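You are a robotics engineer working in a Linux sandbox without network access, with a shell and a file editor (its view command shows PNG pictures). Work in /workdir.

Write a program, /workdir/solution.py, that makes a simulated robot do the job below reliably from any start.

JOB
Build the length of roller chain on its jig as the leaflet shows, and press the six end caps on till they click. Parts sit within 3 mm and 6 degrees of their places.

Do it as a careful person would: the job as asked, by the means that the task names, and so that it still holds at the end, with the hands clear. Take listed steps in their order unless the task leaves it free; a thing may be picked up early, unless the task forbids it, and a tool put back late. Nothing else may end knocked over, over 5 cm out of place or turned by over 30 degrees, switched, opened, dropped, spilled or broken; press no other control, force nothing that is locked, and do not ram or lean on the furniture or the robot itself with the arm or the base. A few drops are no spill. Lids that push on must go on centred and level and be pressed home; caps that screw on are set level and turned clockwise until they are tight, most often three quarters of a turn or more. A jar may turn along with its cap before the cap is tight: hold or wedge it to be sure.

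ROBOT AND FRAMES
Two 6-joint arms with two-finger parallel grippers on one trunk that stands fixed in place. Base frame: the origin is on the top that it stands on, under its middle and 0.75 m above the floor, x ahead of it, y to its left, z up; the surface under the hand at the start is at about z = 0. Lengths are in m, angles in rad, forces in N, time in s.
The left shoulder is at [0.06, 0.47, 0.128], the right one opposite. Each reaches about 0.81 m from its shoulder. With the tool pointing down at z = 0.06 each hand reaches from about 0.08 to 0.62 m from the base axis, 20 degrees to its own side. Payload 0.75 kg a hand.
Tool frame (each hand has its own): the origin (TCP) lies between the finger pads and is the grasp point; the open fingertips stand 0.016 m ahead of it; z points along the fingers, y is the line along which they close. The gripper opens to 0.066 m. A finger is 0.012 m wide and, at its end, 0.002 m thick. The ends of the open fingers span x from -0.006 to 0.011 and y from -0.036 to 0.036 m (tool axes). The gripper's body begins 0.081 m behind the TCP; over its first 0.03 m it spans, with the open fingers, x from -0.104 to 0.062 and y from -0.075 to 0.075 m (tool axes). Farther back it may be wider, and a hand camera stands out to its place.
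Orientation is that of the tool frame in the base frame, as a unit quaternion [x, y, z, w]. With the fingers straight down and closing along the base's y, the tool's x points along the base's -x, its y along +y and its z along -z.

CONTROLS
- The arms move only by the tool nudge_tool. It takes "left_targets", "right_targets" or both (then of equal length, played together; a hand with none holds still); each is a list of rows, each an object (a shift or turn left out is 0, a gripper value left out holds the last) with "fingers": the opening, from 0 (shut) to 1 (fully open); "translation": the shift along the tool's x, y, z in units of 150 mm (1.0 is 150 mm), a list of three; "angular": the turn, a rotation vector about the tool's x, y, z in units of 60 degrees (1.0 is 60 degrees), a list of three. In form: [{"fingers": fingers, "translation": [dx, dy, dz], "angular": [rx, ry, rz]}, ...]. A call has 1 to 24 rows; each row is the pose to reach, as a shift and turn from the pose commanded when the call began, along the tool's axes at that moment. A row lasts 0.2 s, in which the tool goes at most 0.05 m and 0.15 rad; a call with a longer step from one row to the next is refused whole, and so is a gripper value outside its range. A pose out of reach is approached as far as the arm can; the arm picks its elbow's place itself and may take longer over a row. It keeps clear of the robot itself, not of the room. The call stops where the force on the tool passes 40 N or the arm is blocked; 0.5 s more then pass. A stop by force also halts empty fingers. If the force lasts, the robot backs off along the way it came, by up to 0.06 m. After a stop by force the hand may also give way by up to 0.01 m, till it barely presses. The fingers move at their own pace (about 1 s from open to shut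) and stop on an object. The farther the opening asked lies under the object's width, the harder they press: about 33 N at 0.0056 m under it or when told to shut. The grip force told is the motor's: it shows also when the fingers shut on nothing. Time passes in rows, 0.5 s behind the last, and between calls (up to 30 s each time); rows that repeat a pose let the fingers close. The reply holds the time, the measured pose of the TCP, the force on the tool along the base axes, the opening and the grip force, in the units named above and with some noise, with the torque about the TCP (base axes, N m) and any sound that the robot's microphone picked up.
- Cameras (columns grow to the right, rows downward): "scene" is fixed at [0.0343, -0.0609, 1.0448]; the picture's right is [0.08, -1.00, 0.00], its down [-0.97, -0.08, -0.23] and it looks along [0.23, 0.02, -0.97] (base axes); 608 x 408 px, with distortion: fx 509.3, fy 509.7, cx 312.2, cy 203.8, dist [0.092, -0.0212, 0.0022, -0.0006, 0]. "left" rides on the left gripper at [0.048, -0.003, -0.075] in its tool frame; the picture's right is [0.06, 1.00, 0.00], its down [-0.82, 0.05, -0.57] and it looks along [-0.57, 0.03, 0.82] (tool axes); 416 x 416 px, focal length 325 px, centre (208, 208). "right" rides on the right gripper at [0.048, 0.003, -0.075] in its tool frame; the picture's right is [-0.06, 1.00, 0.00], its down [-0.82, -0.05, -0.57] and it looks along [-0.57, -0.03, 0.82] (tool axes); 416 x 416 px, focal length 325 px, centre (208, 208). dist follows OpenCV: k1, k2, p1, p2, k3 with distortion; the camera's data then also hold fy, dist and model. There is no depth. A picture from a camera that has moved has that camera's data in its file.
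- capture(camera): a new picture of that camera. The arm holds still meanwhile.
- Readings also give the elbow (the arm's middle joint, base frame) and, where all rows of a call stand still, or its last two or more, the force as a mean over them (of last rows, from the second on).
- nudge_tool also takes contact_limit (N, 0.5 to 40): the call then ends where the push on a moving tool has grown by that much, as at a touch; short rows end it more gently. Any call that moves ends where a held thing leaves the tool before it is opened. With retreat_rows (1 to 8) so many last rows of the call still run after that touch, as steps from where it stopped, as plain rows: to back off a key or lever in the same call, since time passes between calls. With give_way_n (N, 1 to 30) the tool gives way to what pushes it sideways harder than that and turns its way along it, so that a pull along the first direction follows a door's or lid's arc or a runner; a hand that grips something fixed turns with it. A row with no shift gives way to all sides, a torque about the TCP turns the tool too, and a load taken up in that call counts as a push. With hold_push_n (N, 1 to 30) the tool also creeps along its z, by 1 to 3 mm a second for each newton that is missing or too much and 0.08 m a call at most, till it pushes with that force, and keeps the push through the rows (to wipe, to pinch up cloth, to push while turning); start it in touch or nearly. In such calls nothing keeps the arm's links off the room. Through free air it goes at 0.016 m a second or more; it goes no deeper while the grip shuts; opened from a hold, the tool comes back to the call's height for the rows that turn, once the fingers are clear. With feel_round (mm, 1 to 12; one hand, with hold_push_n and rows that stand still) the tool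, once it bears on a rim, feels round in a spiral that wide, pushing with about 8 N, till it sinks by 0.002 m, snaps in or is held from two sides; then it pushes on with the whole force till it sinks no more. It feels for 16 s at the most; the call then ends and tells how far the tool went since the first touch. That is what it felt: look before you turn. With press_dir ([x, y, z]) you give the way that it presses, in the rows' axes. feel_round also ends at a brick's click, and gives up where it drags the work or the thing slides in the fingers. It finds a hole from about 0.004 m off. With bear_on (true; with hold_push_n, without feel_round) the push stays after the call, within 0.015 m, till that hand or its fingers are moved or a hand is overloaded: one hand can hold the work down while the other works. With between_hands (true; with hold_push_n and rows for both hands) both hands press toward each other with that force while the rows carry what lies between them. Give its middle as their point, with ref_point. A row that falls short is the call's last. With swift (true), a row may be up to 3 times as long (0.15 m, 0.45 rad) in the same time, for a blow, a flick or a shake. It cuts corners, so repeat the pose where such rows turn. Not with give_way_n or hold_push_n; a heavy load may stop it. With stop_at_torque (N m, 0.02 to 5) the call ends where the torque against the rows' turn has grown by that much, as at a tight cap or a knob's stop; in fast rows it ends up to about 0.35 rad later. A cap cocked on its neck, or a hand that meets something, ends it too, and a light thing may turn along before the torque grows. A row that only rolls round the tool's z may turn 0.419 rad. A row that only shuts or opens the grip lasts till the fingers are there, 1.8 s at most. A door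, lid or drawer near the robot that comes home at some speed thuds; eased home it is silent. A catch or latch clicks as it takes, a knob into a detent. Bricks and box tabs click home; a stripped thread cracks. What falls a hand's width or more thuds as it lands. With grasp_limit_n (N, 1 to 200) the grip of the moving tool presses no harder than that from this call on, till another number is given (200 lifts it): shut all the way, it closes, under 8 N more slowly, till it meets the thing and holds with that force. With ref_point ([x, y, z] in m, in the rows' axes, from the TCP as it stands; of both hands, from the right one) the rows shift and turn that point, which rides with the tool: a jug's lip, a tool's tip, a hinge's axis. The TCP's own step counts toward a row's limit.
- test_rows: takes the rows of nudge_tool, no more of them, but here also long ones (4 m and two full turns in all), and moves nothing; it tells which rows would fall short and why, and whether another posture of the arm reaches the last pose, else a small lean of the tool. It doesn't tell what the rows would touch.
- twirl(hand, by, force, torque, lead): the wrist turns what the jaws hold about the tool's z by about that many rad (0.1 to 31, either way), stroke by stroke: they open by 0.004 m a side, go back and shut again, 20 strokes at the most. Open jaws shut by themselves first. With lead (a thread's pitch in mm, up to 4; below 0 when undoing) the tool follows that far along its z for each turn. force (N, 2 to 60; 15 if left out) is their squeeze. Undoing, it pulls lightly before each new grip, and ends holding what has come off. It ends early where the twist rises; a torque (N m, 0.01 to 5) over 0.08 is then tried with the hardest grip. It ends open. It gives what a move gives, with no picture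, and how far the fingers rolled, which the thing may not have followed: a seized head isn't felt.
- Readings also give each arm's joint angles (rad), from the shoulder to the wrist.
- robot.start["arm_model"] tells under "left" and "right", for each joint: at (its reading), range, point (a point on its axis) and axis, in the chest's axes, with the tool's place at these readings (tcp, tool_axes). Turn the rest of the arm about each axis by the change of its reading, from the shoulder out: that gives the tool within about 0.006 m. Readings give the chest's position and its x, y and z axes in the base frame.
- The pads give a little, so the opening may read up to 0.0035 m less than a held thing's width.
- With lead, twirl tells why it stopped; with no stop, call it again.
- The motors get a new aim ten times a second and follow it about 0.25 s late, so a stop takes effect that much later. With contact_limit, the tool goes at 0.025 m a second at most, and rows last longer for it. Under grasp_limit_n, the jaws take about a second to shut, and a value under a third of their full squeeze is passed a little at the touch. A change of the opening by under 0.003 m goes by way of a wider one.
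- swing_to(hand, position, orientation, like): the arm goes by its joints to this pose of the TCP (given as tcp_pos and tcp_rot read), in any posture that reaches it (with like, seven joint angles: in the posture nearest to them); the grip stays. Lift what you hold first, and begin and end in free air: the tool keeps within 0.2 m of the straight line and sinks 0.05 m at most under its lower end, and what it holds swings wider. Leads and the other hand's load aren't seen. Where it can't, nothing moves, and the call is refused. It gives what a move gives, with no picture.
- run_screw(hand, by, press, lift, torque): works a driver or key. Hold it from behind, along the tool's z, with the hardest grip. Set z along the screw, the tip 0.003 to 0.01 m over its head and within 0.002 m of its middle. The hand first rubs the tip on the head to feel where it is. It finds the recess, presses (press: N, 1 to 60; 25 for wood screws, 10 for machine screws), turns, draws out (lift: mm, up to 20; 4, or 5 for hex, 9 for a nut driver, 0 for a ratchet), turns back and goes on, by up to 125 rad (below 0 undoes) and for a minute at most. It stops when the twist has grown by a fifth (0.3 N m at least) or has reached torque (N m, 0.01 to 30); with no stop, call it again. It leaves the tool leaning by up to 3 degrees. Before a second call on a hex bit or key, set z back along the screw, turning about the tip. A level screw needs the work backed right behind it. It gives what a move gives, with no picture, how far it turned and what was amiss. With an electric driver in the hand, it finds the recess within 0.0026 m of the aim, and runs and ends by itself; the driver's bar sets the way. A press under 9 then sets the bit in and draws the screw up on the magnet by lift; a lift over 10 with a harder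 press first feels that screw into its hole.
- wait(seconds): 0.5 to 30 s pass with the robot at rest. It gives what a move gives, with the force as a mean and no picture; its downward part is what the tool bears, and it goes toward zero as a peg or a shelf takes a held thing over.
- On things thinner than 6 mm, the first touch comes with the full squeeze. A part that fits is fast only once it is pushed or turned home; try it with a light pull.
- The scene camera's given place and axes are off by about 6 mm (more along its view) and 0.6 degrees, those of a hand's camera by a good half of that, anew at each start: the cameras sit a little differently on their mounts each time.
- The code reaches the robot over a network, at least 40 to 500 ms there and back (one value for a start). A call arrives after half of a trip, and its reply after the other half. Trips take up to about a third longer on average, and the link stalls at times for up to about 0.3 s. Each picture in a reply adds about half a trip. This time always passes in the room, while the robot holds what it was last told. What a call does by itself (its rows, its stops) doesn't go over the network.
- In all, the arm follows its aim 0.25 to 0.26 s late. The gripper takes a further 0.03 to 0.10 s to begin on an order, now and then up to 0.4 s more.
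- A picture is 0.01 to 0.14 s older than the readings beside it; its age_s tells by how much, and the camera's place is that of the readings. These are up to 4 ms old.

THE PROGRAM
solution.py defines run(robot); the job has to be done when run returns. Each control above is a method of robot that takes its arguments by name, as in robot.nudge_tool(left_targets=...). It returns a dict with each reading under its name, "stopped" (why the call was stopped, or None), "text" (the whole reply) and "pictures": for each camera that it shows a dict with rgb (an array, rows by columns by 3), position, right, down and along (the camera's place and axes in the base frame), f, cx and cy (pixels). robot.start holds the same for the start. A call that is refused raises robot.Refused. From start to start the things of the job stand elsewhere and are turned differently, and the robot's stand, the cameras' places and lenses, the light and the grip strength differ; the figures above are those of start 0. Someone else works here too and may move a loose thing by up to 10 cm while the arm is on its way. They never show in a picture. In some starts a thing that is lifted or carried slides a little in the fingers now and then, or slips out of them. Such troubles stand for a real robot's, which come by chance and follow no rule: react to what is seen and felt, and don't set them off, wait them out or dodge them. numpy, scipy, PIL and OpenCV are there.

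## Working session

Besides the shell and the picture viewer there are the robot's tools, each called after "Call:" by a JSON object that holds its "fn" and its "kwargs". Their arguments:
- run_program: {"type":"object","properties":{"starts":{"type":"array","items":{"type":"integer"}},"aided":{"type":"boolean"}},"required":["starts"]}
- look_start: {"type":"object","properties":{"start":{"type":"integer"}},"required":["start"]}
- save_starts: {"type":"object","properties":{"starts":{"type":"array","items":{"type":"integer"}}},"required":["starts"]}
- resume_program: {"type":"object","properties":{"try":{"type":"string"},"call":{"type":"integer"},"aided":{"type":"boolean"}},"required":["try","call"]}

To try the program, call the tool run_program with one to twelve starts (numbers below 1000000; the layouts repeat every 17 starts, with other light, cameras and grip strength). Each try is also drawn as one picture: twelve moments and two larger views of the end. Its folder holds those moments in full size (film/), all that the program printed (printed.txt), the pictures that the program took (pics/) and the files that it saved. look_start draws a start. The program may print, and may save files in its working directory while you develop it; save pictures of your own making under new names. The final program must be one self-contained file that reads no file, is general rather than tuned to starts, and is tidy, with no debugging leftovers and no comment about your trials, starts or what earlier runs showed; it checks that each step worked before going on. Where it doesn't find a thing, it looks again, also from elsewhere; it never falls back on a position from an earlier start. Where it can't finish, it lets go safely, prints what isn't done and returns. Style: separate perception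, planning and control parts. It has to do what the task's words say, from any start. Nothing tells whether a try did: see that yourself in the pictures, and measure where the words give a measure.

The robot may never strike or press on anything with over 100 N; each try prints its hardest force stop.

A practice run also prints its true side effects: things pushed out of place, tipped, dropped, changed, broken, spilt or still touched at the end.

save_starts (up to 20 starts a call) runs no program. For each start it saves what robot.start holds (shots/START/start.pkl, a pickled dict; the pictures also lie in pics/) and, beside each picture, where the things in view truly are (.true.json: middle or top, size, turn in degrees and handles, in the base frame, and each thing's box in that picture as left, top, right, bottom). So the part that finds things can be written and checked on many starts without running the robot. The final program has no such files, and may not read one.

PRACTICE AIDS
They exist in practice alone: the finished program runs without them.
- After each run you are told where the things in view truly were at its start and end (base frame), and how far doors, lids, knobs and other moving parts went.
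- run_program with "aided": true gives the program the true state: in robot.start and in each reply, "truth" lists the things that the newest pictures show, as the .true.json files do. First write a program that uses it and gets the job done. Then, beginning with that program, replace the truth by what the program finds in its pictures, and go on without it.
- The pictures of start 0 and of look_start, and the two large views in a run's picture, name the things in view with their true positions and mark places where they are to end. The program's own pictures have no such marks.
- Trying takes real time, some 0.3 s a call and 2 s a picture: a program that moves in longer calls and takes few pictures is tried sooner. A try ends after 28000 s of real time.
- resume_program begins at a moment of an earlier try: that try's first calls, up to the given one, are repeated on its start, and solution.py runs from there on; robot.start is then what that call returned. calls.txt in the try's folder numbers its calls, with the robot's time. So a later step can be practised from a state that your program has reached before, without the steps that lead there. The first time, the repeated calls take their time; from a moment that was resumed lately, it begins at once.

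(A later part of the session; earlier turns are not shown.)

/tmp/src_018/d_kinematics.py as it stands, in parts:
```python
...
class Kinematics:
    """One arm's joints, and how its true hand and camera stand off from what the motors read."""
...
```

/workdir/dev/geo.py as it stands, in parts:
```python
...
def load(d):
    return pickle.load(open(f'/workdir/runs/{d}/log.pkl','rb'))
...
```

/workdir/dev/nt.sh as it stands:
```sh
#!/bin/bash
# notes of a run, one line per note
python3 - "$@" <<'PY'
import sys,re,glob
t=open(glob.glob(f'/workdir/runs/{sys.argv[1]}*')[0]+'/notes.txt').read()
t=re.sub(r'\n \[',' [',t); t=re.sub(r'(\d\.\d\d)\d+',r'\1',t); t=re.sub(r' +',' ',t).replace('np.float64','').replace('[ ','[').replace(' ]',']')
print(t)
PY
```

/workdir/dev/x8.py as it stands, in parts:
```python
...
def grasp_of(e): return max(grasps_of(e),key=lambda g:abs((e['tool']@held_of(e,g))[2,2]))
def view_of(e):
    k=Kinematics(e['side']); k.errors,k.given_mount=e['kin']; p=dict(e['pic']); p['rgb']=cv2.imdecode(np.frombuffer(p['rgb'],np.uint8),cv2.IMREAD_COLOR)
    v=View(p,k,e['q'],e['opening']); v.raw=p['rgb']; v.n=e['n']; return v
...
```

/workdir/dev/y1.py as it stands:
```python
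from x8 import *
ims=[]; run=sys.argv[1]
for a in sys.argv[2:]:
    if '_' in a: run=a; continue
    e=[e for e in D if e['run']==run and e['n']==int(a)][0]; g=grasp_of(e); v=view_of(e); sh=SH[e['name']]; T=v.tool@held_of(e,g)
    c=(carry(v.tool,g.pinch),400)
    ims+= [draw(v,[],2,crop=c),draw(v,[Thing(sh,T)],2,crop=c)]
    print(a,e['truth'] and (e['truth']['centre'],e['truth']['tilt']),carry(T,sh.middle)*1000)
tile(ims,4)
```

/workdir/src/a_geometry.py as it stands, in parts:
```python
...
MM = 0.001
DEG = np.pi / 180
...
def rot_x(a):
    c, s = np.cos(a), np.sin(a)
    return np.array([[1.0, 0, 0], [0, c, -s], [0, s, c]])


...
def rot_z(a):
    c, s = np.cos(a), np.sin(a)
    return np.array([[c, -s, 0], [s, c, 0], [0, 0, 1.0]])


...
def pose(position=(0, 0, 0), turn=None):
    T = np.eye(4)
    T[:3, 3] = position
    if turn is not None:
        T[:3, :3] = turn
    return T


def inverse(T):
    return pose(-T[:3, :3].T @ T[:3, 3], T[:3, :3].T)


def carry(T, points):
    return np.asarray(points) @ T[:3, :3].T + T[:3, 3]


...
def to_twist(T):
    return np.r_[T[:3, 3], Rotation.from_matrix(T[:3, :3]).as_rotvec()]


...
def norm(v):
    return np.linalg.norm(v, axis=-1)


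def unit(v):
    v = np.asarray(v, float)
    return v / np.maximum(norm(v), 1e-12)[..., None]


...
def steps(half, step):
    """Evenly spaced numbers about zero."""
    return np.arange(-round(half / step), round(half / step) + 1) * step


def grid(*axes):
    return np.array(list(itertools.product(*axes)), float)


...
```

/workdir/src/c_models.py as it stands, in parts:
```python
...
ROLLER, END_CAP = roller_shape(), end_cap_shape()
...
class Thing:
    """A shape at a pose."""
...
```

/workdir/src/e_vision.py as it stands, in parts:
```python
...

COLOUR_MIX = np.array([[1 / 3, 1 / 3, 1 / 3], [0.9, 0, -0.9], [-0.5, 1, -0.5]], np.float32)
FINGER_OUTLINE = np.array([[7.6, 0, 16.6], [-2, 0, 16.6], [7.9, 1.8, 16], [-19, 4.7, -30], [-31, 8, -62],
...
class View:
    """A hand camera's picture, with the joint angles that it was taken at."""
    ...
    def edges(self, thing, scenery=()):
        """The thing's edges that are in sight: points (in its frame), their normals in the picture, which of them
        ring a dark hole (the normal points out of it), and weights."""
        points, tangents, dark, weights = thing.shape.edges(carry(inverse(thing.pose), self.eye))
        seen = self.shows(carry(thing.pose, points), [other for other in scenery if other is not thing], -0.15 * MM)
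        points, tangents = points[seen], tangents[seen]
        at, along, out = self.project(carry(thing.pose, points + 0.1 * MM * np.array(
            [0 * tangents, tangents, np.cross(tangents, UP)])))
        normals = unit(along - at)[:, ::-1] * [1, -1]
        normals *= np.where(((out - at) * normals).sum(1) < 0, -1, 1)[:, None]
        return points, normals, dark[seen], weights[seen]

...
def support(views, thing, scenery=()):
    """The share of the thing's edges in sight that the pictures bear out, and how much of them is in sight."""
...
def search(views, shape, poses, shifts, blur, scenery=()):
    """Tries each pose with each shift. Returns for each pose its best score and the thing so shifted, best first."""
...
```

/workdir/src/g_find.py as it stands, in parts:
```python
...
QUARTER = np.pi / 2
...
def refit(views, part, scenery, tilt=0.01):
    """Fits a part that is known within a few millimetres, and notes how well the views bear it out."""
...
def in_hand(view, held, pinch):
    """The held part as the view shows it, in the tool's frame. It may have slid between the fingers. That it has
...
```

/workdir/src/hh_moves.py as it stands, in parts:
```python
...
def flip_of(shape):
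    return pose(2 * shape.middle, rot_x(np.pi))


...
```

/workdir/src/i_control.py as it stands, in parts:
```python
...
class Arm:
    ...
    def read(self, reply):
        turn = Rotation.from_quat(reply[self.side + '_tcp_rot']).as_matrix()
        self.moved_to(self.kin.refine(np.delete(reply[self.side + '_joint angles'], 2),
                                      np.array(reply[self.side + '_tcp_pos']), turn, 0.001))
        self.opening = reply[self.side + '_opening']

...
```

```bash
cd /workdir/dev; cat > a3.py <<'E'
from lib import *
P=pickle.load(open('/tmp/capp.pkl','rb'))
def mk(d):
    k=Kinematics(d['side']); k.errors,k.given_mount=d['errors'],d['mount']; rgb=cv2.imdecode(np.frombuffer(d['rgb'],np.uint8),cv2.IMREAD_COLOR)
    v=View(dict(rgb=rgb,f=d['f'],cx=d['c'][0]+0.5,cy=d['c'][1]+0.5),k,d['q'],d['opening']); v.raw=rgb; v.n=d['n']; return v
if __name__=='__main__':
  R=[]
  for p in P:
    V=[mk(d) for d in p['views']]; t=p['truth']; lying=p['mid'][2]<0.0095 and t and t['tilt']>45 or (t and t['tilt']>45)
    if lying:
        poses=[pose(p['mid'],rot_z(y*DEG)@rot_x(QUARTER))@pose(-END_CAP.middle) for y in range(0,360,15)]
        T=search(V,END_CAP,poses,grid(steps(2*MM,MM),steps(2*MM,MM),[0]),1.0)[0][1].pose
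    else: T=pose(p['mid'])@pose(-END_CAP.middle)
    r=[]
    for views in (V[:2],V):
        a,b=(max((refit(views,Thing(END_CAP,X),[],tl) for tl in (0.01,0.12)),key=lambda q:q.share) for X in (T,T@flip_of(END_CAP)))
        r+=[a.share,b.share]
    r+=[support(V[2:],a)[0],support(V[2:],b)[0]]
    R.append(r)
    if lying or min(r[0]-r[1],r[2]-r[3])<0.08: print(p['run'],p['side'],'lying' if lying else '',t and t['tilt'],np.array(r))
  R=np.array(R); print(np.percentile(R[:,0::2]-R[:,1::2],[0,5,50,100],axis=0)); print(np.percentile(R[:,0::2],[0,5,50,100],axis=0))
E
timeout 550 python a3.py
```

```text
019_start124 733  0 [0.62 0.56 0.69 0.6  0.84 0.7 ]
022_start138 952  None [0.85 0.73 0.57 0.49 0.   0.  ]
022_start139 820  0 [0.81 0.73 0.84 0.72 0.92 0.72]
024_start153 1084  None [ 0.87  0.76  0.58  0.51 -0.   -0.  ]
024_start154 996 lying 86 [0.65 0.6  0.69 0.59 0.78 0.59]
024_start154 1030 lying 86 [0.69 0.66 0.73 0.67 0.8  0.66]
024_start161 881  0 [0.83 0.74 0.56 0.51 0.02 0.02]
024_start161 1054  0 [0.82 0.74 0.83 0.74 0.87 0.72]
[[ 0.02  0.05 -0.  ]
 [ 0.09  0.09  0.09]
 [ 0.14  0.14  0.15]
 [ 0.18  0.18  0.2 ]]
[[ 0.62  0.56 -0.  ]
 [ 0.82  0.83  0.81]
 [ 0.87  0.87  0.87]
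 [ 0.93  0.92  0.93]]
```

```bash
cd /workdir; for r in runs/019* runs/02[0-4]*; do n=$(basename $r); dev/nt.sh $n | grep -E "PRESS end cap" | sed "s/^/$n /"; done; for r in runs/019* runs/02[0-4]*; do dev/nt.sh $(basename $r) | grep -E " press " | awk '{print $3}'; done | sort | uniq -c; echo; for r in runs/02[24]*; do dev/nt.sh $(basename $r) | awk '/MOVE/{m=($3=="end")} m&&/ enter /{print}' | sed 's/[][]/ /g' ; done | awk '{l=sqrt($5*$5+$6*$6); if (l>2.6 || $7>-5.5) print $0, l}'
```

```text
024_start154 #1129 PRESS end cap 3 right 0.0 0.0
024_start154 #1155 PRESS end cap 3 right 0.0 0.0
     51 11.00
     20 14.0
      3 2.0
      2 23.0
      1 5.0
     99 8.0

#867 enter  0. 0.    -0.1 0.6 -5.1   0.608276
#1091 enter  0. 0.    1. 3.2 -4.   3.35261
#777 enter  0. 0.    0.9 -0.3 -5.1   0.948683
#937 enter  0. 0.    -0.3 0. -5.3   0.3
#962 enter  0. 0.    1. 1.6 -4.7   1.8868
#1118 enter  0. 0.    1.4 0.1 -5.   1.40357
#1239 enter  0. 0.    -0.6 2.6 -3.5   2.66833
#1251 enter  0. 0.    0.4 3.3 -0.5   3.32415
#1259 enter  0. 0.    -0. 1.2 -4.6   1.2
#879 enter  0. 0.    0.7 2. -5.2   2.11896
#1184 enter  0. 0.    0.3 0.5 -3.6   0.583095
#1192 enter  0. 0.    -0.1 1.2 -3.8   1.20416
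#1200 enter  0. 0.    0.1 0.3 -0.7   0.316228
#1253 enter  0. 0.    1.5 3. -7.   3.3541
#918 enter  0. 0.    0.6 0.8 -5.4   1
#1051 enter  0. 0.    4.2 3.4 -2.4   5.4037
#1061 enter  0. 0.    2.8 3.4 -2.2   4.40454
#1071 enter  0. 0.    4. 4.3 -2.1   5.87282
#1081 enter  1.6 0.    2.3 3.1 -2.   3.86005
#1089 enter  -1.6 0.    2.1 2.7 -2.4   3.42053
#1098 enter  0.8 1.4    1.8 3.4 -2.9   3.84708
#1107 enter  -0.8 -1.4    10.9 0.9 -2.3   10.9371
#1116 enter  -0.8 1.4    -4.5 1.4 -10.9   4.71275
#814 enter  0. 0.    -0.4 0.8 -5.   0.894427
#885 enter  0. 0.    0.9 1.7 -4.8   1.92354
#1123 enter  0. 0.    0.4 0.6 -5.2   0.72111
#1485 enter  0. 0.    0.9 0.8 -4.3   1.20416
#1494 enter  0. 0.    0.5 0.4 -4.7   0.640312
#1042 enter  0. 0.    1.8 1.2 -4.1   2.16333
#1052 enter  0. 0.    0.7 -1. -3.8   1.22066
#1068 enter  0. 0.    0.9 1.8 -1.8   2.01246
#1085 enter  1.6 0.    -3. -1.7 -7.1   3.44819
#1247 enter  0. 0.    2.1 2. -4.3   2.9
#748 enter  0. 0.    2.6 0.4 -6.5   2.63059
#926 enter  0. 0.    1.5 0.6 -4.3   1.61555
#981 enter  0. 0.    0.4 1.4 -4.3   1.45602
#997 enter  0. 0.    1.5 2. -3.9   2.5
#1006 enter  0. 0.    1. 0.6 -4.8   1.16619Traceback (most recent call last):
  File "<stdin>", line 2, in <module>
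FileNotFoundError: [Errno 2] No such file or directory: '/workdir/runs/020_start122/notes.txt'
Traceback (most recent call last):
  File "<stdin>", line 2, in <module>
FileNotFoundError: [Errno 2] No such file or directory: '/workdir/runs/021_start122/notes.txt'
Traceback (most recent call last):
  File "<stdin>", line 2, in <module>
FileNotFoundError: [Errno 2] No such file or directory: '/workdir/runs/023_start146/notes.txt'
Traceback (most recent call last):
  File "<stdin>", line 2, in <module>
FileNotFoundError: [Errno 2] No such file or directory: '/workdir/runs/020_start122/notes.txt'
Traceback (most recent call last):
  File "<stdin>", line 2, in <module>
FileNotFoundError: [Errno 2] No such file or directory: '/workdir/runs/021_start122/notes.txt'
Traceback (most recent call last):
  File "<stdin>", line 2, in <module>
FileNotFoundError: [Errno 2] No such file or directory: '/workdir/runs/023_start146/notes.txt'
```

```bash
cd /workdir/dev; python y1.py 024_start157 529 729 024_start163 912 024_start164 654; for a in "157 520 575" "163 905 935" "164 646 680"; do set -- $a; ./nt.sh 024_start$1 | awk -v a=$2 -v b=$3 '{n=$1; gsub(/[^0-9]/,"",n); if (n+0>=a && n+0<=b) print}' | cut -c1-130; done
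```

```text
529 ([0.258, 0.116, 0.223], 2) [258.76 121.67 219.72]
729 ([0.263, 0.086, 0.224], 1) [262.46  89.47 222.58]
912 ([0.261, 0.036, 0.205], 1) [257.41  20.17 205.22]
654 ([0.261, 0.047, 0.23], 1) [261.58  60.57 232.44]
#523 take miss [0.3 -0.2 -0.2] open 19.3
#529 in hand 0.67 [-0. -0.2 2.8 -0.4 5.5 -0.1]
#534 dip [[0.4 0.7 -1.9]]
#536 in hand 0.68 [0.7 -0.2 0.9 -0.4 5.8 -0.2]
#536 enter [0. 0.] [[0.1 0.4 -5.9]]
#544 slid 113.61 [0.9 -0.1 4.4]
#552 seat roller 3 0.21 0.21 -1.0
#556 seat roller 3 0.21 0.22 9.5
#560 seat roller 3 0.22 0.22 -1.0
#560 SETBACK roller 3 is not in its place
#910 dip [[0.3 0.1 -0.9]]
#912 in hand 0.81 [-3.7 0.4 -0.3 0.6 -15.1 0.7]
#912 enter [0. 0.] [[0.8 -27.4 -3.2]]
#914 in hand 0.74 [-2.5 0.4 -1.5 0.7 -15. 0.7]
#922 dip [[-1. -0.8 -5.2]]
#924 in hand 0.68 [-3.8 0.4 -0. 0.6 -14.7 0.6]
#924 enter [0. 0.] [[-0.8 1.5 -7.2]]
#926 slid 112.33 [0.8 0.9 104.5]
#932 seat roller 4 -0.12 0.11 113.0
#648 take miss [0.2 0.2 -2.7] open 19.40
#654 in hand 0.81 [3.7 -0.8 -2. 1. 13. -1.2]
#662 dip [[-0.1 0.4 -4.3]]
#664 in hand 0.81 [4.3 -0.8 -1.8 1. 12.5 -1.1]
#664 enter [0. 0.] [[0.8 3.3 -5.2]]
#665 slid 114.35 [-2.1 1.6 115.4]
#667 heard thud
#671 seat roller 2 0.14 0.14 2.0
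#675 seat roller 2 0.13 0.13 2.0
#679 seat roller 2 0.12 0.12 0.5
#679 SETBACK roller 2 is not in its place
```

View /tmp/a.png

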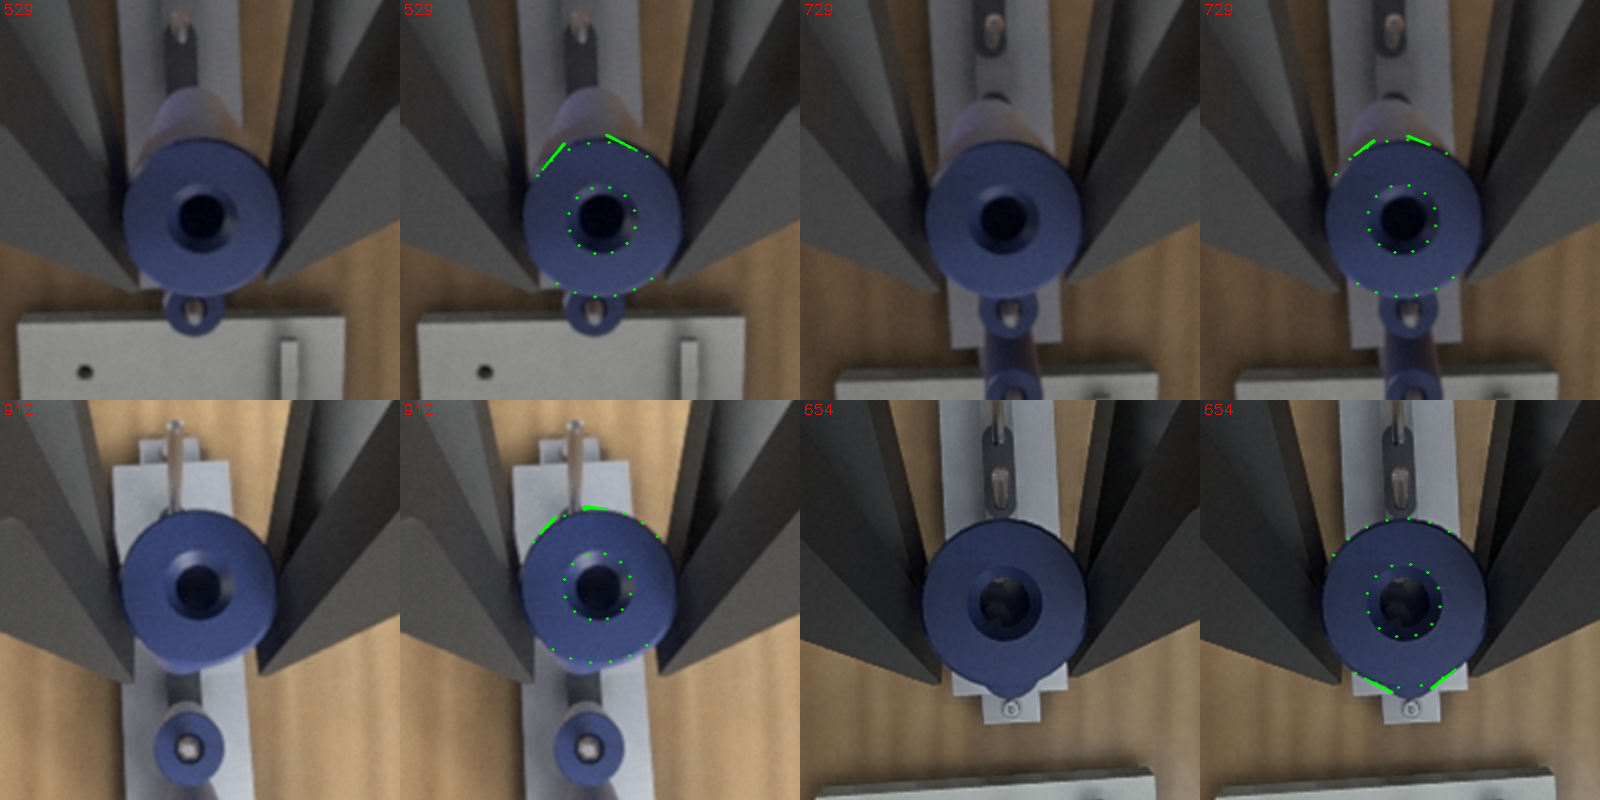

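```bash
cd /workdir; cat src/i_control.py src/b_shape.py
```

```text
# ======================================================================================================
# Control: the arms
# ======================================================================================================

DRAG = np.array([0.003, 0.008, 0.0065, 0.002, 0.0015, 0.001])       # how far a sliding joint trails its aim
STICK = np.array([0.0055, 0.014, 0.012, 0.0055, 0.0055, 0.0055])    # how far it may lie from it at rest
ROW_SHIFT, ROW_TURN, MOST_ROWS = 0.15, np.pi / 3, 24


class Arm:
    """Moves one hand to true poses. It keeps count of how far each motor's aim leads its joint (the slack)."""

    def __init__(self, rig, kinematics):
        self.rig, self.kin, self.side = rig, kinematics, kinematics.side
        self.q, self.slack = np.zeros(6), np.zeros(6)
        self.opening = FULL_OPENING

    def read(self, reply):
        turn = Rotation.from_quat(reply[self.side + '_tcp_rot']).as_matrix()
        self.moved_to(self.kin.refine(np.delete(reply[self.side + '_joint angles'], 2),
                                      np.array(reply[self.side + '_tcp_pos']), turn, 0.001))
        self.opening = reply[self.side + '_opening']

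    def moved_to(self, q):
        self.slack, self.q = self.slack - (q - self.q) * self.q.any(), q

    def look(self):
        picture = self.rig.call('capture', camera=self.side)['pictures'][self.side]
        T = camera_pose(picture) @ inverse(self.kin.given_mount)
        self.moved_to(self.kin.refine(self.q, T[:3, 3], T[:3, :3], 0.0001))
        return View(picture, self.kin, self.q, self.opening)

    @property
    def tool(self):
        return self.kin.tool(self.q)

    def send(self, aims, opening=None, touching=False, **options):
        """Plays these joint aims, one a row. Returns whether the call ran to its end."""
        start, before = inverse(self.kin.read_pose(self.q + self.slack)), self.q
        rows = []
        for aim in aims:
            twist = to_twist(start @ self.kin.read_pose(aim))
            rows.append({'translation': (twist[:3] / ROW_SHIFT).tolist(), 'angular': (twist[3:] / ROW_TURN).tolist()})
            if opening is not None:
                rows[-1]['fingers'] = float(np.clip(opening / FULL_OPENING, 0, 1))
        reply = self.rig.call('nudge_tool', **{self.side + '_targets': rows}, **options)
        if reply['stopped'] or 'out of reach' in reply['text']:
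            self.slack = np.zeros(6)
            return False
        self.slack = aims[-1] - self.q
        if not touching:
            way, last = np.sign(self.q - before), aims[-1] - aims[max(len(aims) - 3, 0)]
            slid = (np.abs(self.q - before) > 0.0025) & (way * last >= 0)
            self.slack = np.clip(self.slack + 0.45 * slid * (way * DRAG - self.slack), -1.2 * STICK, 1.2 * STICK)
        return True

    def follow(self, path, opening=None, touching=False, **options):
        """Goes through these joint angles, one a row, leading each joint by its drag."""
        for first in range(0, len(path), MOST_ROWS - 1):
            aims, at, lead = [], self.q, self.slack
            for q in path[first:first + MOST_ROWS - 1]:
                moving = np.abs(q - at) > 0.25 * DRAG + 0.0007
                lead = np.where(moving, np.sign(q - at) * DRAG, lead if aims else 0)
                at = np.where(moving, q, at)
                aims.append(q + lead)
            if not self.send(aims + aims[-1:], opening, touching, **options):
                return False
        return True

    def line(self, goal, step=0.02, turn=0.1, **options):
        """A straight move, in rows of this length and this turn."""
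        start = self.tool
        twist = to_twist(inverse(start) @ goal)
        count = int(np.ceil(max(norm(twist[:3]) / step, norm(twist[3:]) / turn, 1)))
        return self.follow([self.kin.solve(between(start, goal, (i + 1) / count), False) for i in range(count)],
                           **options)

    def miss(self, goal, points, dip=False):
        """How far points that ride with the tool lie from where the goal puts them; with dip, as they will
        lie once the shoulder alone has brought them to the goal's height."""
        q = self.q + (self.dip_to(goal, points) if dip else 0)
        return carry(self.kin.tool(q), points) - carry(goal, points)

    def dip_to(self, goal, points):
        """The shoulder's turn that brings the points to the goal's height."""
        shoulder = np.array([0, 0.01, 0, 0, 0, 0])
        now, turned, wanted = (carry(T, points)[:, 2].mean() for T in (self.tool, self.kin.tool(self.q + shoulder), goal))
        return shoulder * (wanted - now) / (turned - now)

    def aim(self, goal, points):
        """Brings the points over their places with the wrist alone, whose steps are the finest."""
        urge = np.zeros(3)
        for within in np.linspace(0.35, 1.2, 18) * MM:
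            miss = self.miss(goal, points, True)[:, :2]
            if norm(miss).max() < within:
                break
            now = carry(self.tool, points)
            slopes = np.array([(carry(self.kin.tool(self.q + 1e-3 * step), points) - now)[:, :2].ravel() / 1e-3
                               for step in np.eye(6)[3:]]).T
            turn = np.linalg.solve(slopes.T @ slopes + 0.008 ** 2 * np.eye(3), -slopes.T @ miss.ravel())
            moving = np.abs(turn) * np.abs(slopes).max(0) > 0.4 * within
            lead = np.sign(turn) * np.maximum(np.abs(turn) + DRAG[3:], 0.6 * STICK[3:]) + urge * (urge * turn > 0)
            before = self.q
            self.send([self.q + np.r_[0, 0, 0, lead * moving]] * 2)
            stuck = moving & (np.sign(turn) * (self.q - before)[3:] < 0.3 * np.abs(turn))
            urge = np.where(stuck, urge * (urge * turn > 0) + 0.0013 * np.sign(turn), 0.5 * urge)

    def dip(self, goal, points):
        """Lowers the points to the goal's height with the shoulder alone, so that the aim is kept."""
        turn = self.dip_to(goal, points)
        count = min(int(abs(self.miss(goal, points)[:, 2].mean()) / (1.5 * MM)) + 2, MOST_ROWS - 1)
        lead = np.sign(turn) * DRAG
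        return self.send([self.q + lead + turn * min(i + 1, count) / count for i in range(count + 1)], touching=True)

    def relax(self):
        """Takes the motors' aims back to where the joints are, so that the hand no longer presses on anything."""
        self.send([self.q] * 2, touching=True)

    def set_fingers(self, opening):
        self.send([self.q + self.slack] * 2, opening, True)


class Rig:
    """The robot: both arms, kept up to date with every reply."""

    def __init__(self, robot, arm_type=Arm):
        self.robot, self.clicks = robot, 0
        self.arms = [arm_type(self, Kinematics(side)) for side in SIDES]
        for arm in self.arms:
            arm.read(robot.start)
            arm.kin.given_mount = inverse(arm.kin.read_pose(arm.q)) @ camera_pose(robot.start['pictures'][arm.side])

    def call(self, name, **arguments):
        reply = getattr(self.robot, name)(**arguments)
        if 'left_tcp_pos' in reply:
            for arm in self.arms:
                arm.read(reply)
        self.clicks += 'snap' in str(reply.get('heard'))
        return reply


# ======================================================================================================
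# Models of the things. They are drawn up in millimetres, with z up from their feet and x along their length.
# ======================================================================================================

class Shape:
    """A rigid thing made of upright cylinders and boxes, with the edges that a picture shows of it."""

    def __init__(self, name):
        self.name = name
        self.cylinders = np.zeros((0, 5))       # x, y, radius, bottom, top
        self.boxes = np.zeros((0, 6))           # x, y, half length, half width, bottom, top
        self.rods = np.zeros((0, 6))            # where outlines are sampled: x, y, radius, z, slope, weight
        self.rims = np.zeros((0, 16))           # point, tangent, both faces' normals, hole, dark hole, weights

    def add_rim(self, points, tangents, face, other_face, weights, hole=False, dark=False):
        """Edges between two faces. The weights hold where one of the faces is in sight, and where both are."""
        columns = np.broadcast_arrays(points * MM, tangents, face, other_face)
        self.rims = np.vstack([self.rims, np.hstack([*columns, np.tile([hole, dark, *weights], (len(points), 1))])])

    def add_line(self, a, b, face, other_face, count, weights):
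        a, b = np.array(a, float), np.array(b, float)
        self.add_rim(a + (np.arange(count)[:, None] + 0.5) / count * (b - a), unit(b - a), face, other_face, weights)

    def add_arc(self, x, y, z, radius, up, count, weights, start=0.0, sweep=2 * np.pi):
        out = circle(start + sweep * (np.arange(count) + 0.5) / count)
        self.add_rim([x, y, z] + radius * out, np.cross(UP, out), up * UP, out, weights)

    def add_hole(self, x, y, z, radius, up, count, dark=True):
        """The mouth of a dark hole, or of one that is seen through."""
        out = circle(2 * np.pi * (np.arange(count) + 0.5) / count)
        self.add_rim([x, y, z] + radius * out, np.cross(UP, out), up * UP, up * UP if dark else -out,
                     (1, float(dark)), True, dark)

    def add_rod(self, x, y, radius, bottom, top, count, top_radius=None, weight=1.0):
        """A cylinder or cone, of which the outline is seen."""
        top_radius = radius if top_radius is None else top_radius
        share = (np.arange(count) + 0.5) / count
        sizes = np.broadcast_arrays(x, y, radius + share * (top_radius - radius), bottom + share * (top - bottom))
        rest = np.tile([(top_radius - radius) / (top - bottom), weight], (count, 1))
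        self.rods = np.vstack([self.rods, np.hstack([np.column_stack(sizes) * MM, rest])])
        self.cylinders = np.vstack([self.cylinders, np.array([x, y, min(radius, top_radius), bottom, top]) * MM])

    def add_block(self, x, y, length, width, bottom, top, spacing=None, weight=1.0):
        """A box; with a spacing, the edges of its top are sampled."""
        self.boxes = np.vstack([self.boxes, np.array([x, y, length / 2, width / 2, bottom, top]) * MM])
        corners = np.array([[1, -1, 0], [1, 1, 0], [-1, 1, 0], [-1, -1, 0]]) * [length / 2, width / 2, 0] + [x, y, top]
        for a, b in zip(corners, np.roll(corners, -1, 0)) if spacing else ():
            self.add_line(a, b, UP, unit(np.cross(b - a, UP)), max(round(norm(b - a) / spacing), 1), (weight, weight))

    def add_link_plate(self, radius, bottom, top, bottom_weights, top_weights):
        self.add_block(0, 0, 2 * PIN_X, 2 * radius, bottom, top)
        for side in (1, -1):
            self.add_rod(side * PIN_X, 0, radius, bottom, top, 0)
            for z, up, weights in ((bottom, -1, bottom_weights), (top, 1, top_weights)):
                self.add_arc(side * PIN_X, 0, z, radius, up, 12, weights, -side * np.pi / 2, np.pi)
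                self.add_line([-PIN_X, side * radius, z], [PIN_X, side * radius, z], up * UP,
                              np.array([0.0, side, 0]), 10, weights)

    def finish(self):
        """Works out the bounds, points all over each box and cylinder, and balls that fill the cylinders."""
        x, y, radius, bottom, top = self.cylinders.T
        boxes = np.vstack([self.boxes, np.column_stack([x, y, radius, radius, bottom, top])])
        self.low = np.r_[(boxes[:, :2] - boxes[:, 2:4]).min(0), boxes[:, 4].min()]
        self.high = np.r_[(boxes[:, :2] + boxes[:, 2:4]).max(0), boxes[:, 5].max()]
        self.middle, self.radius = (self.low + self.high) / 2, norm(self.high - self.low) / 2
        self.round = not len(self.boxes)
        self.corners = np.array(list(itertools.product(*zip(self.low, self.high))))
        self.solids = [grid(*(np.linspace(low, high, 2 + int((high - low) / 0.04)) for low, high in
                              ((x - a, x + a), (y - b, y + b), (bottom, top)))) for x, y, a, b, bottom, top in self.boxes]
        self.solids += [np.vstack([[x, y, z] + radius * circle(np.arange(12) * np.pi / 6)
                                   for z in np.linspace(bottom, top, 2 + int((top - bottom) / 0.04))])
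                        for x, y, radius, bottom, top in self.cylinders]
        self.balls = np.array([(x, y, z, radius) for x, y, radius, bottom, top in self.cylinders
                               for z in np.linspace(bottom, top, 1 + int((top - bottom) / 0.012))]).reshape(-1, 4)
        return self

    def edges(self, eye):
        """The edges seen from this place: points, tangents, which of them ring a dark hole, and weights."""
        rims = self.rims
        sight = unit(eye - rims[:, :3])
        faces = sum((sight * rims[:, i:i + 3]).sum(1) > 0.02 for i in (6, 9))
        weights = np.choose(faces, [0, rims[:, 14], rims[:, 15]])
        parts = [np.column_stack([rims[:, :6], rims[:, 12:14], weights])[weights > 0]]
        x, y, radius, z, slope, weight = self.rods.T
        cosine = (radius + slope * (eye[2] - z)) / np.maximum(np.hypot(eye[0] - x, eye[1] - y), 1e-9)
        for side in (1, -1):
            out = circle(np.arctan2(eye[1] - y, eye[0] - x) + side * np.arccos(np.clip(cosine, -1, 1)))
            rows = np.column_stack([np.column_stack([x, y, z]) + radius[:, None] * out, slope[:, None] * out + UP,
                                    0 * z, 0 * z, weight])
            parts.append(rows[np.abs(cosine) < 0.9])
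        rows = np.vstack(parts)
        mouths = rows[:, :3] + rows[:, 6:7] * np.sign(eye[2] - rows[:, 2:3]) * UP * 2.2 * MM
        rows = rows[~self.hides(mouths, eye, -0.1 * MM)]
        return rows[:, :3], rows[:, 3:6], rows[:, 7] > 0, rows[:, 8]

    def hides(self, points, eye, margin):
        """Which points the thing, grown by the margin, hides from the eye."""
        ray = eye - points
        ray = np.where(np.abs(ray) < 1e-9, 1e-9, ray)[:, None, :]
        points = points[:, None, :]
        hidden = np.zeros(len(points), bool)
        if len(self.cylinders):
            x, y, radius, bottom, top = self.cylinders.T
            t0, t1 = (bottom - margin - points[..., 2]) / ray[..., 2], (top + margin - points[..., 2]) / ray[..., 2]
            first, last = np.maximum(np.minimum(t0, t1), 0), np.minimum(np.maximum(t0, t1), 1)
            dx, dy = points[..., 0] - x, points[..., 1] - y
            t = np.clip(-(dx * ray[..., 0] + dy * ray[..., 1]) / (ray[..., :2] ** 2).sum(-1), first, last)
            hidden |= ((first < last) & (np.hypot(dx + t * ray[..., 0], dy + t * ray[..., 1]) < radius + margin)).any(1)
        if len(self.boxes):
            x, y, a, b, bottom, top = self.boxes.T
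            t0 = (np.column_stack([x - a, y - b, bottom]) - margin - points) / ray
            t1 = (np.column_stack([x + a, y + b, top]) + margin - points) / ray
            first, last = np.maximum(np.minimum(t0, t1).max(-1), 0), np.minimum(np.maximum(t0, t1).min(-1), 1)
            hidden |= (first < last).any(1)
        return hidden

    def distance(self, points):
        """How far each point is from the thing; below zero inside it."""
        px, py, pz = points.T[:, :, None]
        x, y, radius, bottom, top = self.cylinders.T
        round_gaps = np.stack([np.hypot(px - x, py - y) - radius, np.maximum(bottom - pz, pz - top)], -1)
        x, y, a, b, bottom, top = self.boxes.T
        box_gaps = np.stack([np.abs(px - x) - a, np.abs(py - y) - b, np.maximum(bottom - pz, pz - top)], -1)
        return np.hstack([norm(np.maximum(g, 0)) + np.minimum(g.max(-1), 0) for g in (round_gaps, box_gaps)]).min(1)
```

```bash
cd /workdir/dev; for r in ../runs/02[24]*; do ./nt.sh $(basename $r) | awk -v r=$(basename $r) '/MOVE/{m=$3" "$4" "$5; l=$0} / slid /{gsub(/[][]/,""); if ($6>4) print r,m,$0}'; done | cut -c1-120 | awk '{print}' | head -70
```

```text
022_start136 inner link 1 #428 slid 127.25 2.2 -0.3 5.5
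022_start137 roller 3 right #625 slid 111.78 -0.4 -0.4 4.9
022_start138 inner link 1 #421 slid 130.55 0.1 -0.4 81.4
022_start138 outer plate 2 #532 slid 41.57 -0.6 -0.2 4.3
022_start138 roller 1 right #613 slid 111.54 -0.6 1. 5.4
022_start138 roller 3 right #704 slid 113.02 1.1 1.8 5.7
022_start138 roller 4 right #743 slid 113.20 1.4 2.3 6.4
022_start138 roller 5 right #786 slid 110.72 0.2 0.1 4.5
022_start139 inner link 1 #316 slid 127.86 0.8 -0.6 4.3
022_start139 roller 1 right #523 slid 114.51 -0.8 -0.4 5.6
022_start139 roller 3 right #621 slid 108.83 -0.3 2.1 4.4
022_start140 inner link 2 #312 slid 124.82 1.7 -1.7 13.8
022_start140 roller 1 left #479 slid 110.83 -0.1 0. 4.4
022_start140 roller 3 right #594 slid 110.38 1.3 2.9 29.3
022_start140 roller 4 right #646 slid 113.59 4.8 3.2 30.6
022_start140 roller 5 right #696 slid 114.69 -1.3 -0.5 37.2
022_start140 roller 6 right #740 slid 112.22 0. 2.6 4.1
022_start142 outer plate 2 #502 slid 51.46 -0.7 -0.3 5.4
022_start142 roller 1 right #594 slid 114.22 -0.7 -0.2 7.6
022_start142 roller 2 right #644 slid 112.89 -0.3 0.4 5.6
022_start144 inner link 2 #528 slid 128.79 1.5 -1. 13.5
022_start144 roller 5 right #991 slid 111.20 1.4 -1.3 6.1
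022_start148 inner link 2 #325 slid 50.36 -1.1 -0.2 6.9
022_start148 outer plate 2 #407 slid 41.98 1.8 -0.6 5.3
022_start150 inner link 1 #265 slid 128.49 3.1 -1. 10.9
022_start150 roller 3 right #563 slid 114.94 -0.4 0.2 52.4
022_start150 roller 4 right #612 slid 109.35 0.4 -0.2 5.5
022_start150 roller 5 right #655 slid 110.69 -0.1 0.9 8.
022_start150 roller 6 right #693 slid 114.11 0.9 0.8 111.2
022_start151 inner link 1 #361 slid 125.78 1.2 -1. 12.9
022_start151 inner link 2 #415 slid 87.72 0.9 0.9 5.9
022_start151 outer plate 3 #536 slid 42.95 0.2 -0.9 5.9
022_start151 roller 1 right #576 slid 94.31 -0.2 0.6 5.9
022_start151 roller 2 right #624 slid 109.03 3.5 0.1 4.6
022_start151 roller 3 right #852 slid 114.65 -0.6 0.6 7.6
022_start151 roller 4 right #892 slid 109.52 -0.2 -0.1 4.4
022_start152 inner link 1 #348 slid 128.02 1.7 -1.4 14.1
024_start153 inner link 1 #533 slid 129.93 3.3 -0.6 7.6
024_start153 outer plate 2 #668 slid 43.79 0.4 0.3 7.4
024_start153 roller 1 right #765 slid 112.13 -0.6 0.5 5.2
024_start153 roller 2 right #812 slid 112.06 -0.7 0.9 5.
024_start153 roller 3 right #850 slid 111.12 -1.3 -0.6 4.4
024_start153 roller 4 right #901 slid 114.57 -0.6 -0.3 4.5
024_start154 inner link 1 #335 slid 128.72 1.2 1.3 13.7
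024_start154 outer plate 1 #425 slid 57.91 0.5 -1. 7.5
024_start154 roller 1 right #549 slid 113.27 -0.6 -0.6 6.6
024_start154 roller 2 right #594 slid 112.33 -0.2 1.3 4.9
024_start154 roller 4 right #685 slid 108.63 1.1 0.5 4.2
024_start155 inner link 1 #334 slid 128.59 1. -2.2 14.4
024_start155 outer plate 1 #419 slid 65.30 -0.5 0.2 4.5
024_start155 roller 1 right #562 slid 113.90 0.1 -0.4 7.1
024_start155 roller 2 right #607 slid 109.99 0.2 0.3 4.5
024_start155 roller 3 right #646 slid 110.88 0.8 0.8 4.1
024_start156 inner link 1 #356 slid 130.65 0.2 -1.6 81.4
024_start156 inner link 2 #394 slid 62.01 -0.1 1.8 4.7
024_start156 inner link 2 #421 slid 140.99 2.4 2.4 4.4
024_start157 inner link 2 #294 slid 127.27 2.7 -0.9 10.7
024_start157 roller 3 right #544 slid 113.61 0.9 -0.1 4.4
024_start157 roller 4 right #771 slid 112.82 0.8 2.1 34.8
024_start157 roller 5 right #1086 slid 113.62 -0.4 -0.1 7.
024_start157 roller 6 right #1129 slid 113.65 0.4 0.5 5.4
024_start158 inner link 2 #338 slid 129.88 1.7 1.2 12.9
024_start158 outer plate 2 #435 slid 43.04 -0.3 0.9 4.9
024_start159 inner link 1 #272 slid 66.22 -0.5 -0.4 4.7
024_start159 roller 2 right #523 slid 112.79 -0.2 0.6 4.8
024_start159 roller 4 right #609 slid 111.64 0.6 0.6 4.2
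024_start161 roller 4 right #719 slid 112.05 -0.5 -0. 4.9
024_start161 roller 5 right #793 slid 114.14 -1.2 0.9 7.1
024_start161 roller 6 right #869 slid 113.33 -0.3 0.6 7.6
024_start162 outer plate 3 #431 slid 52.31 0.1 -0. 8.5
```

```bash
cd /workdir/dev; for r in ../runs/019* ../runs/02[24]*; do ./nt.sh $(basename $r) | awk -v r=$(basename $r) '/MOVE/{m=$3" "$4" "$5; k=0} /PRESS/{m="PRESS"} k>0{print "      ",$0; k--} / slid /{gsub(/[][]/,""); if (m!~/pin|PRESS/ && $3-$6<35 && $6>12) {print r,m,$0; k=3}}'; done | cut -c1-120 | head -50
```

```text
019_start122 outer plate 2 #833 slid 51.10 0.6 -0.2 21.1
       #840 seat outer plate 2 0.55 0.55 0.5
       #845 side 0.78 [0.3 0.2 -0.3 0.1 0.1 0.3]
022_start150 roller 6 right #693 slid 114.11 0.9 0.8 111.2
       #695 heard thud, thud
       #699 seat roller 6 -0.1 0.16 119.00
       #703 seat roller 6 -0.1 0.14 105.5
024_start163 roller 4 right #926 slid 112.33 0.8 0.9 104.5
       #932 seat roller 4 -0.12 0.11 113.0
       #936 seat roller 4 -0.11 0.1 113.0
       #940 seat roller 4 -0.09 0.05 120.5
024_start164 roller 2 right #665 slid 114.35 -2.1 1.6 115.4
       #667 heard thud
       #671 seat roller 2 0.14 0.14 2.0
       #675 seat roller 2 0.13 0.13 2.0
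```

```bash
cd /workdir; python - <<'E'
import re
p='src/e_vision.py'; s=open(p).read()
s=s.replace('''        ring a dark hole (the normal points out of it), and weights."""
        points, tangents, dark, weights = thing.shape.edges(carry(inverse(thing.pose), self.eye))
''','''        ring a dark hole (the normal points out of it), and weights. An edge that is seen end on counts less."""
        eye = carry(inverse(thing.pose), self.eye)
        points, tangents, dark, weights = thing.shape.edges(eye)
        weights = weights * np.minimum(norm(np.cross(unit(tangents), unit(eye - points))) / END_ON, 1)
''')
s=s.replace('''COLOUR_MIX = ''','''END_ON = 20 * DEG
COLOUR_MIX = ''',1)
open(p,'w').write(s)
E
cd dev; cat > a4.py <<'E'
"""in_hand from the nominal pose, on stored rollers."""
from x8 import *
import collections
np.set_printoptions(precision=1)
G=collections.defaultdict(list); K=int(sys.argv[1])
for i,e in enumerate(D):
    if e['name']!='roller' or i%2!=K: continue
    if not 15<=e['lean']<=55 and i%8>1: continue
    g=grasp_of(e); v=view_of(e); seen=in_hand(v,Thing(ROLLER,inverse(g.pose)),g.pinch)
    tw=to_twist(pose(-g.pinch)@seen.pose@g.pose@pose(g.pinch))*[1000,1000,1000,57,57,57]
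    T=e['tool']@seen.pose; tilt=np.arccos(abs(T[2,2]))/DEG; t=e['truth']
    d=(carry(T,ROLLER.middle)-t['centre'])*1000 if t else None
    G[e['lean']].append((abs(tw[4]),seen.share,norm(tw[:3])))
    if abs(tw[4])>2.5: print(e['run'],e['n'],e['lean'],'%.2f'%seen.share,tw,'was',e['tw'][4],'tilt %.0f'%tilt,t and t['tilt'],d)
for k in sorted(G): a=np.array(G[k]); print(k,len(a),np.percentile(a[:,0],[50,90,100]),np.round(np.percentile(a[:,1],[0,10,50])*100),np.percentile(a[:,2],[50,90,100]))
E
(python a4.py 0 > /tmp/o0 & python a4.py 1 > /tmp/o1; wait); cat /tmp/o0 /tmp/o1
```

```text
022_start151 773 45 0.74 [ 1.4  0.1 -1.1 -0.6  4.3  0.1] was 4.2 tilt 4 176 [-2.4  2.3  1. ]
5 18 [0.4 1.3 2. ] [55. 67. 74.] [1.7 2.3 2.9]
15 50 [0.4 1.2 1.8] [59. 68. 75.] [ 1.8  3.  16.2]
25 27 [0.3 1.  1.2] [63. 64. 69.] [0.9 1.7 3.5]
35 26 [0.1 0.2 0.3] [59. 62. 69.] [1.2 2.3 3.3]
45 30 [0.6 1.8 4.3] [53. 59. 70.] [1.5 2.2 5.8]
55 2 [0.8 1.  1.1] [87. 87. 88.] [1.8 1.8 1.8]
75 1 [1.6 1.6 1.6] [93. 93. 93.] [1.2 1.2 1.2]
022_start151 788 45 0.78 [ 1.3  0.  -1.  -0.4  4.1 -0. ] was 4.2 tilt 1 179 [-2.6  1.6  0.1]
5 17 [0.4 1.2 1.3] [58. 68. 74.] [1.9 2.6 7.9]
15 50 [0.4 1.2 1.4] [55. 67. 74.] [ 1.7  3.  15.9]
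25 27 [0.3 1.  1.2] [59. 63. 68.] [0.8 1.7 3.5]
35 26 [0.1 0.3 0.6] [57. 61. 71.] [1.2 2.5 3.3]
45 30 [0.7 1.8 4.1] [57. 60. 71.] [1.5 2.2 5.9]
55 2 [1.  1.2 1.2] [81. 82. 87.] [2.8 3.6 3.7]
75 1 [1.7 1.7 1.7] [93. 93. 93.] [1.1 1.1 1.1]
```

```bash
cd /workdir/dev; (timeout 560 python y6.py 0 > /tmp/o0 & timeout 560 python y6.py 1 > /tmp/o1; wait); cut -c1-170 /tmp/o0 /tmp/o1
```

```text
019_start126 299 inner link 45 real err 2.0 share 0.70 was 0.67 [ 1.5 -0.9  2.2  0.4 -1.4 -1.5] [ 0.8 -0.5  3.8  1.  -2.3 -1.1]
022_start139 656 roller 5 slide err 2.6 share 0.64 was 0.62 [ 0.9 -0.1 -0.9  0.2  1.3  0.3] [ 1.4  0.8 -2.3  0.7  2.4 -0.3]
022_start151 773 roller 45 real err 7.6 share 0.74 was 0.78 [ 1.4  0.1 -1.1 -0.6  4.3  0.1] [ 1.4  0.1 -1.1 -0.6  4.2  0.1]
end cap 0/19,0/6,0/6 | inner l 0/26,0/15,1/15 | outer p 0/42,0/21,0/21 | pin lin 0/50,0/27,0/27 | roller 0/50,1/76,4/76 | rollerB 0/17,0/21,20/21 | rollerM 1/8,0/12,7/12
022_start139 473 outer plate 30 real err 2.7 share 0.72 was 0.69 [-0.8  0.6 -2.2  0.3 -0.8  0.2] [-2.9  0.6 -0.2  0.4  0.6 -0.1]
end cap 0/8,0/6,0/6 | inner l 0/15,0/18,2/18 | outer p 1/16,0/21,0/21 | pin lin 0/26,0/24,2/24 | roller 0/22,0/76,3/76 | rollerB 0/4,0/22,18/22 | rollerM 0/4,0/12,6/12
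```

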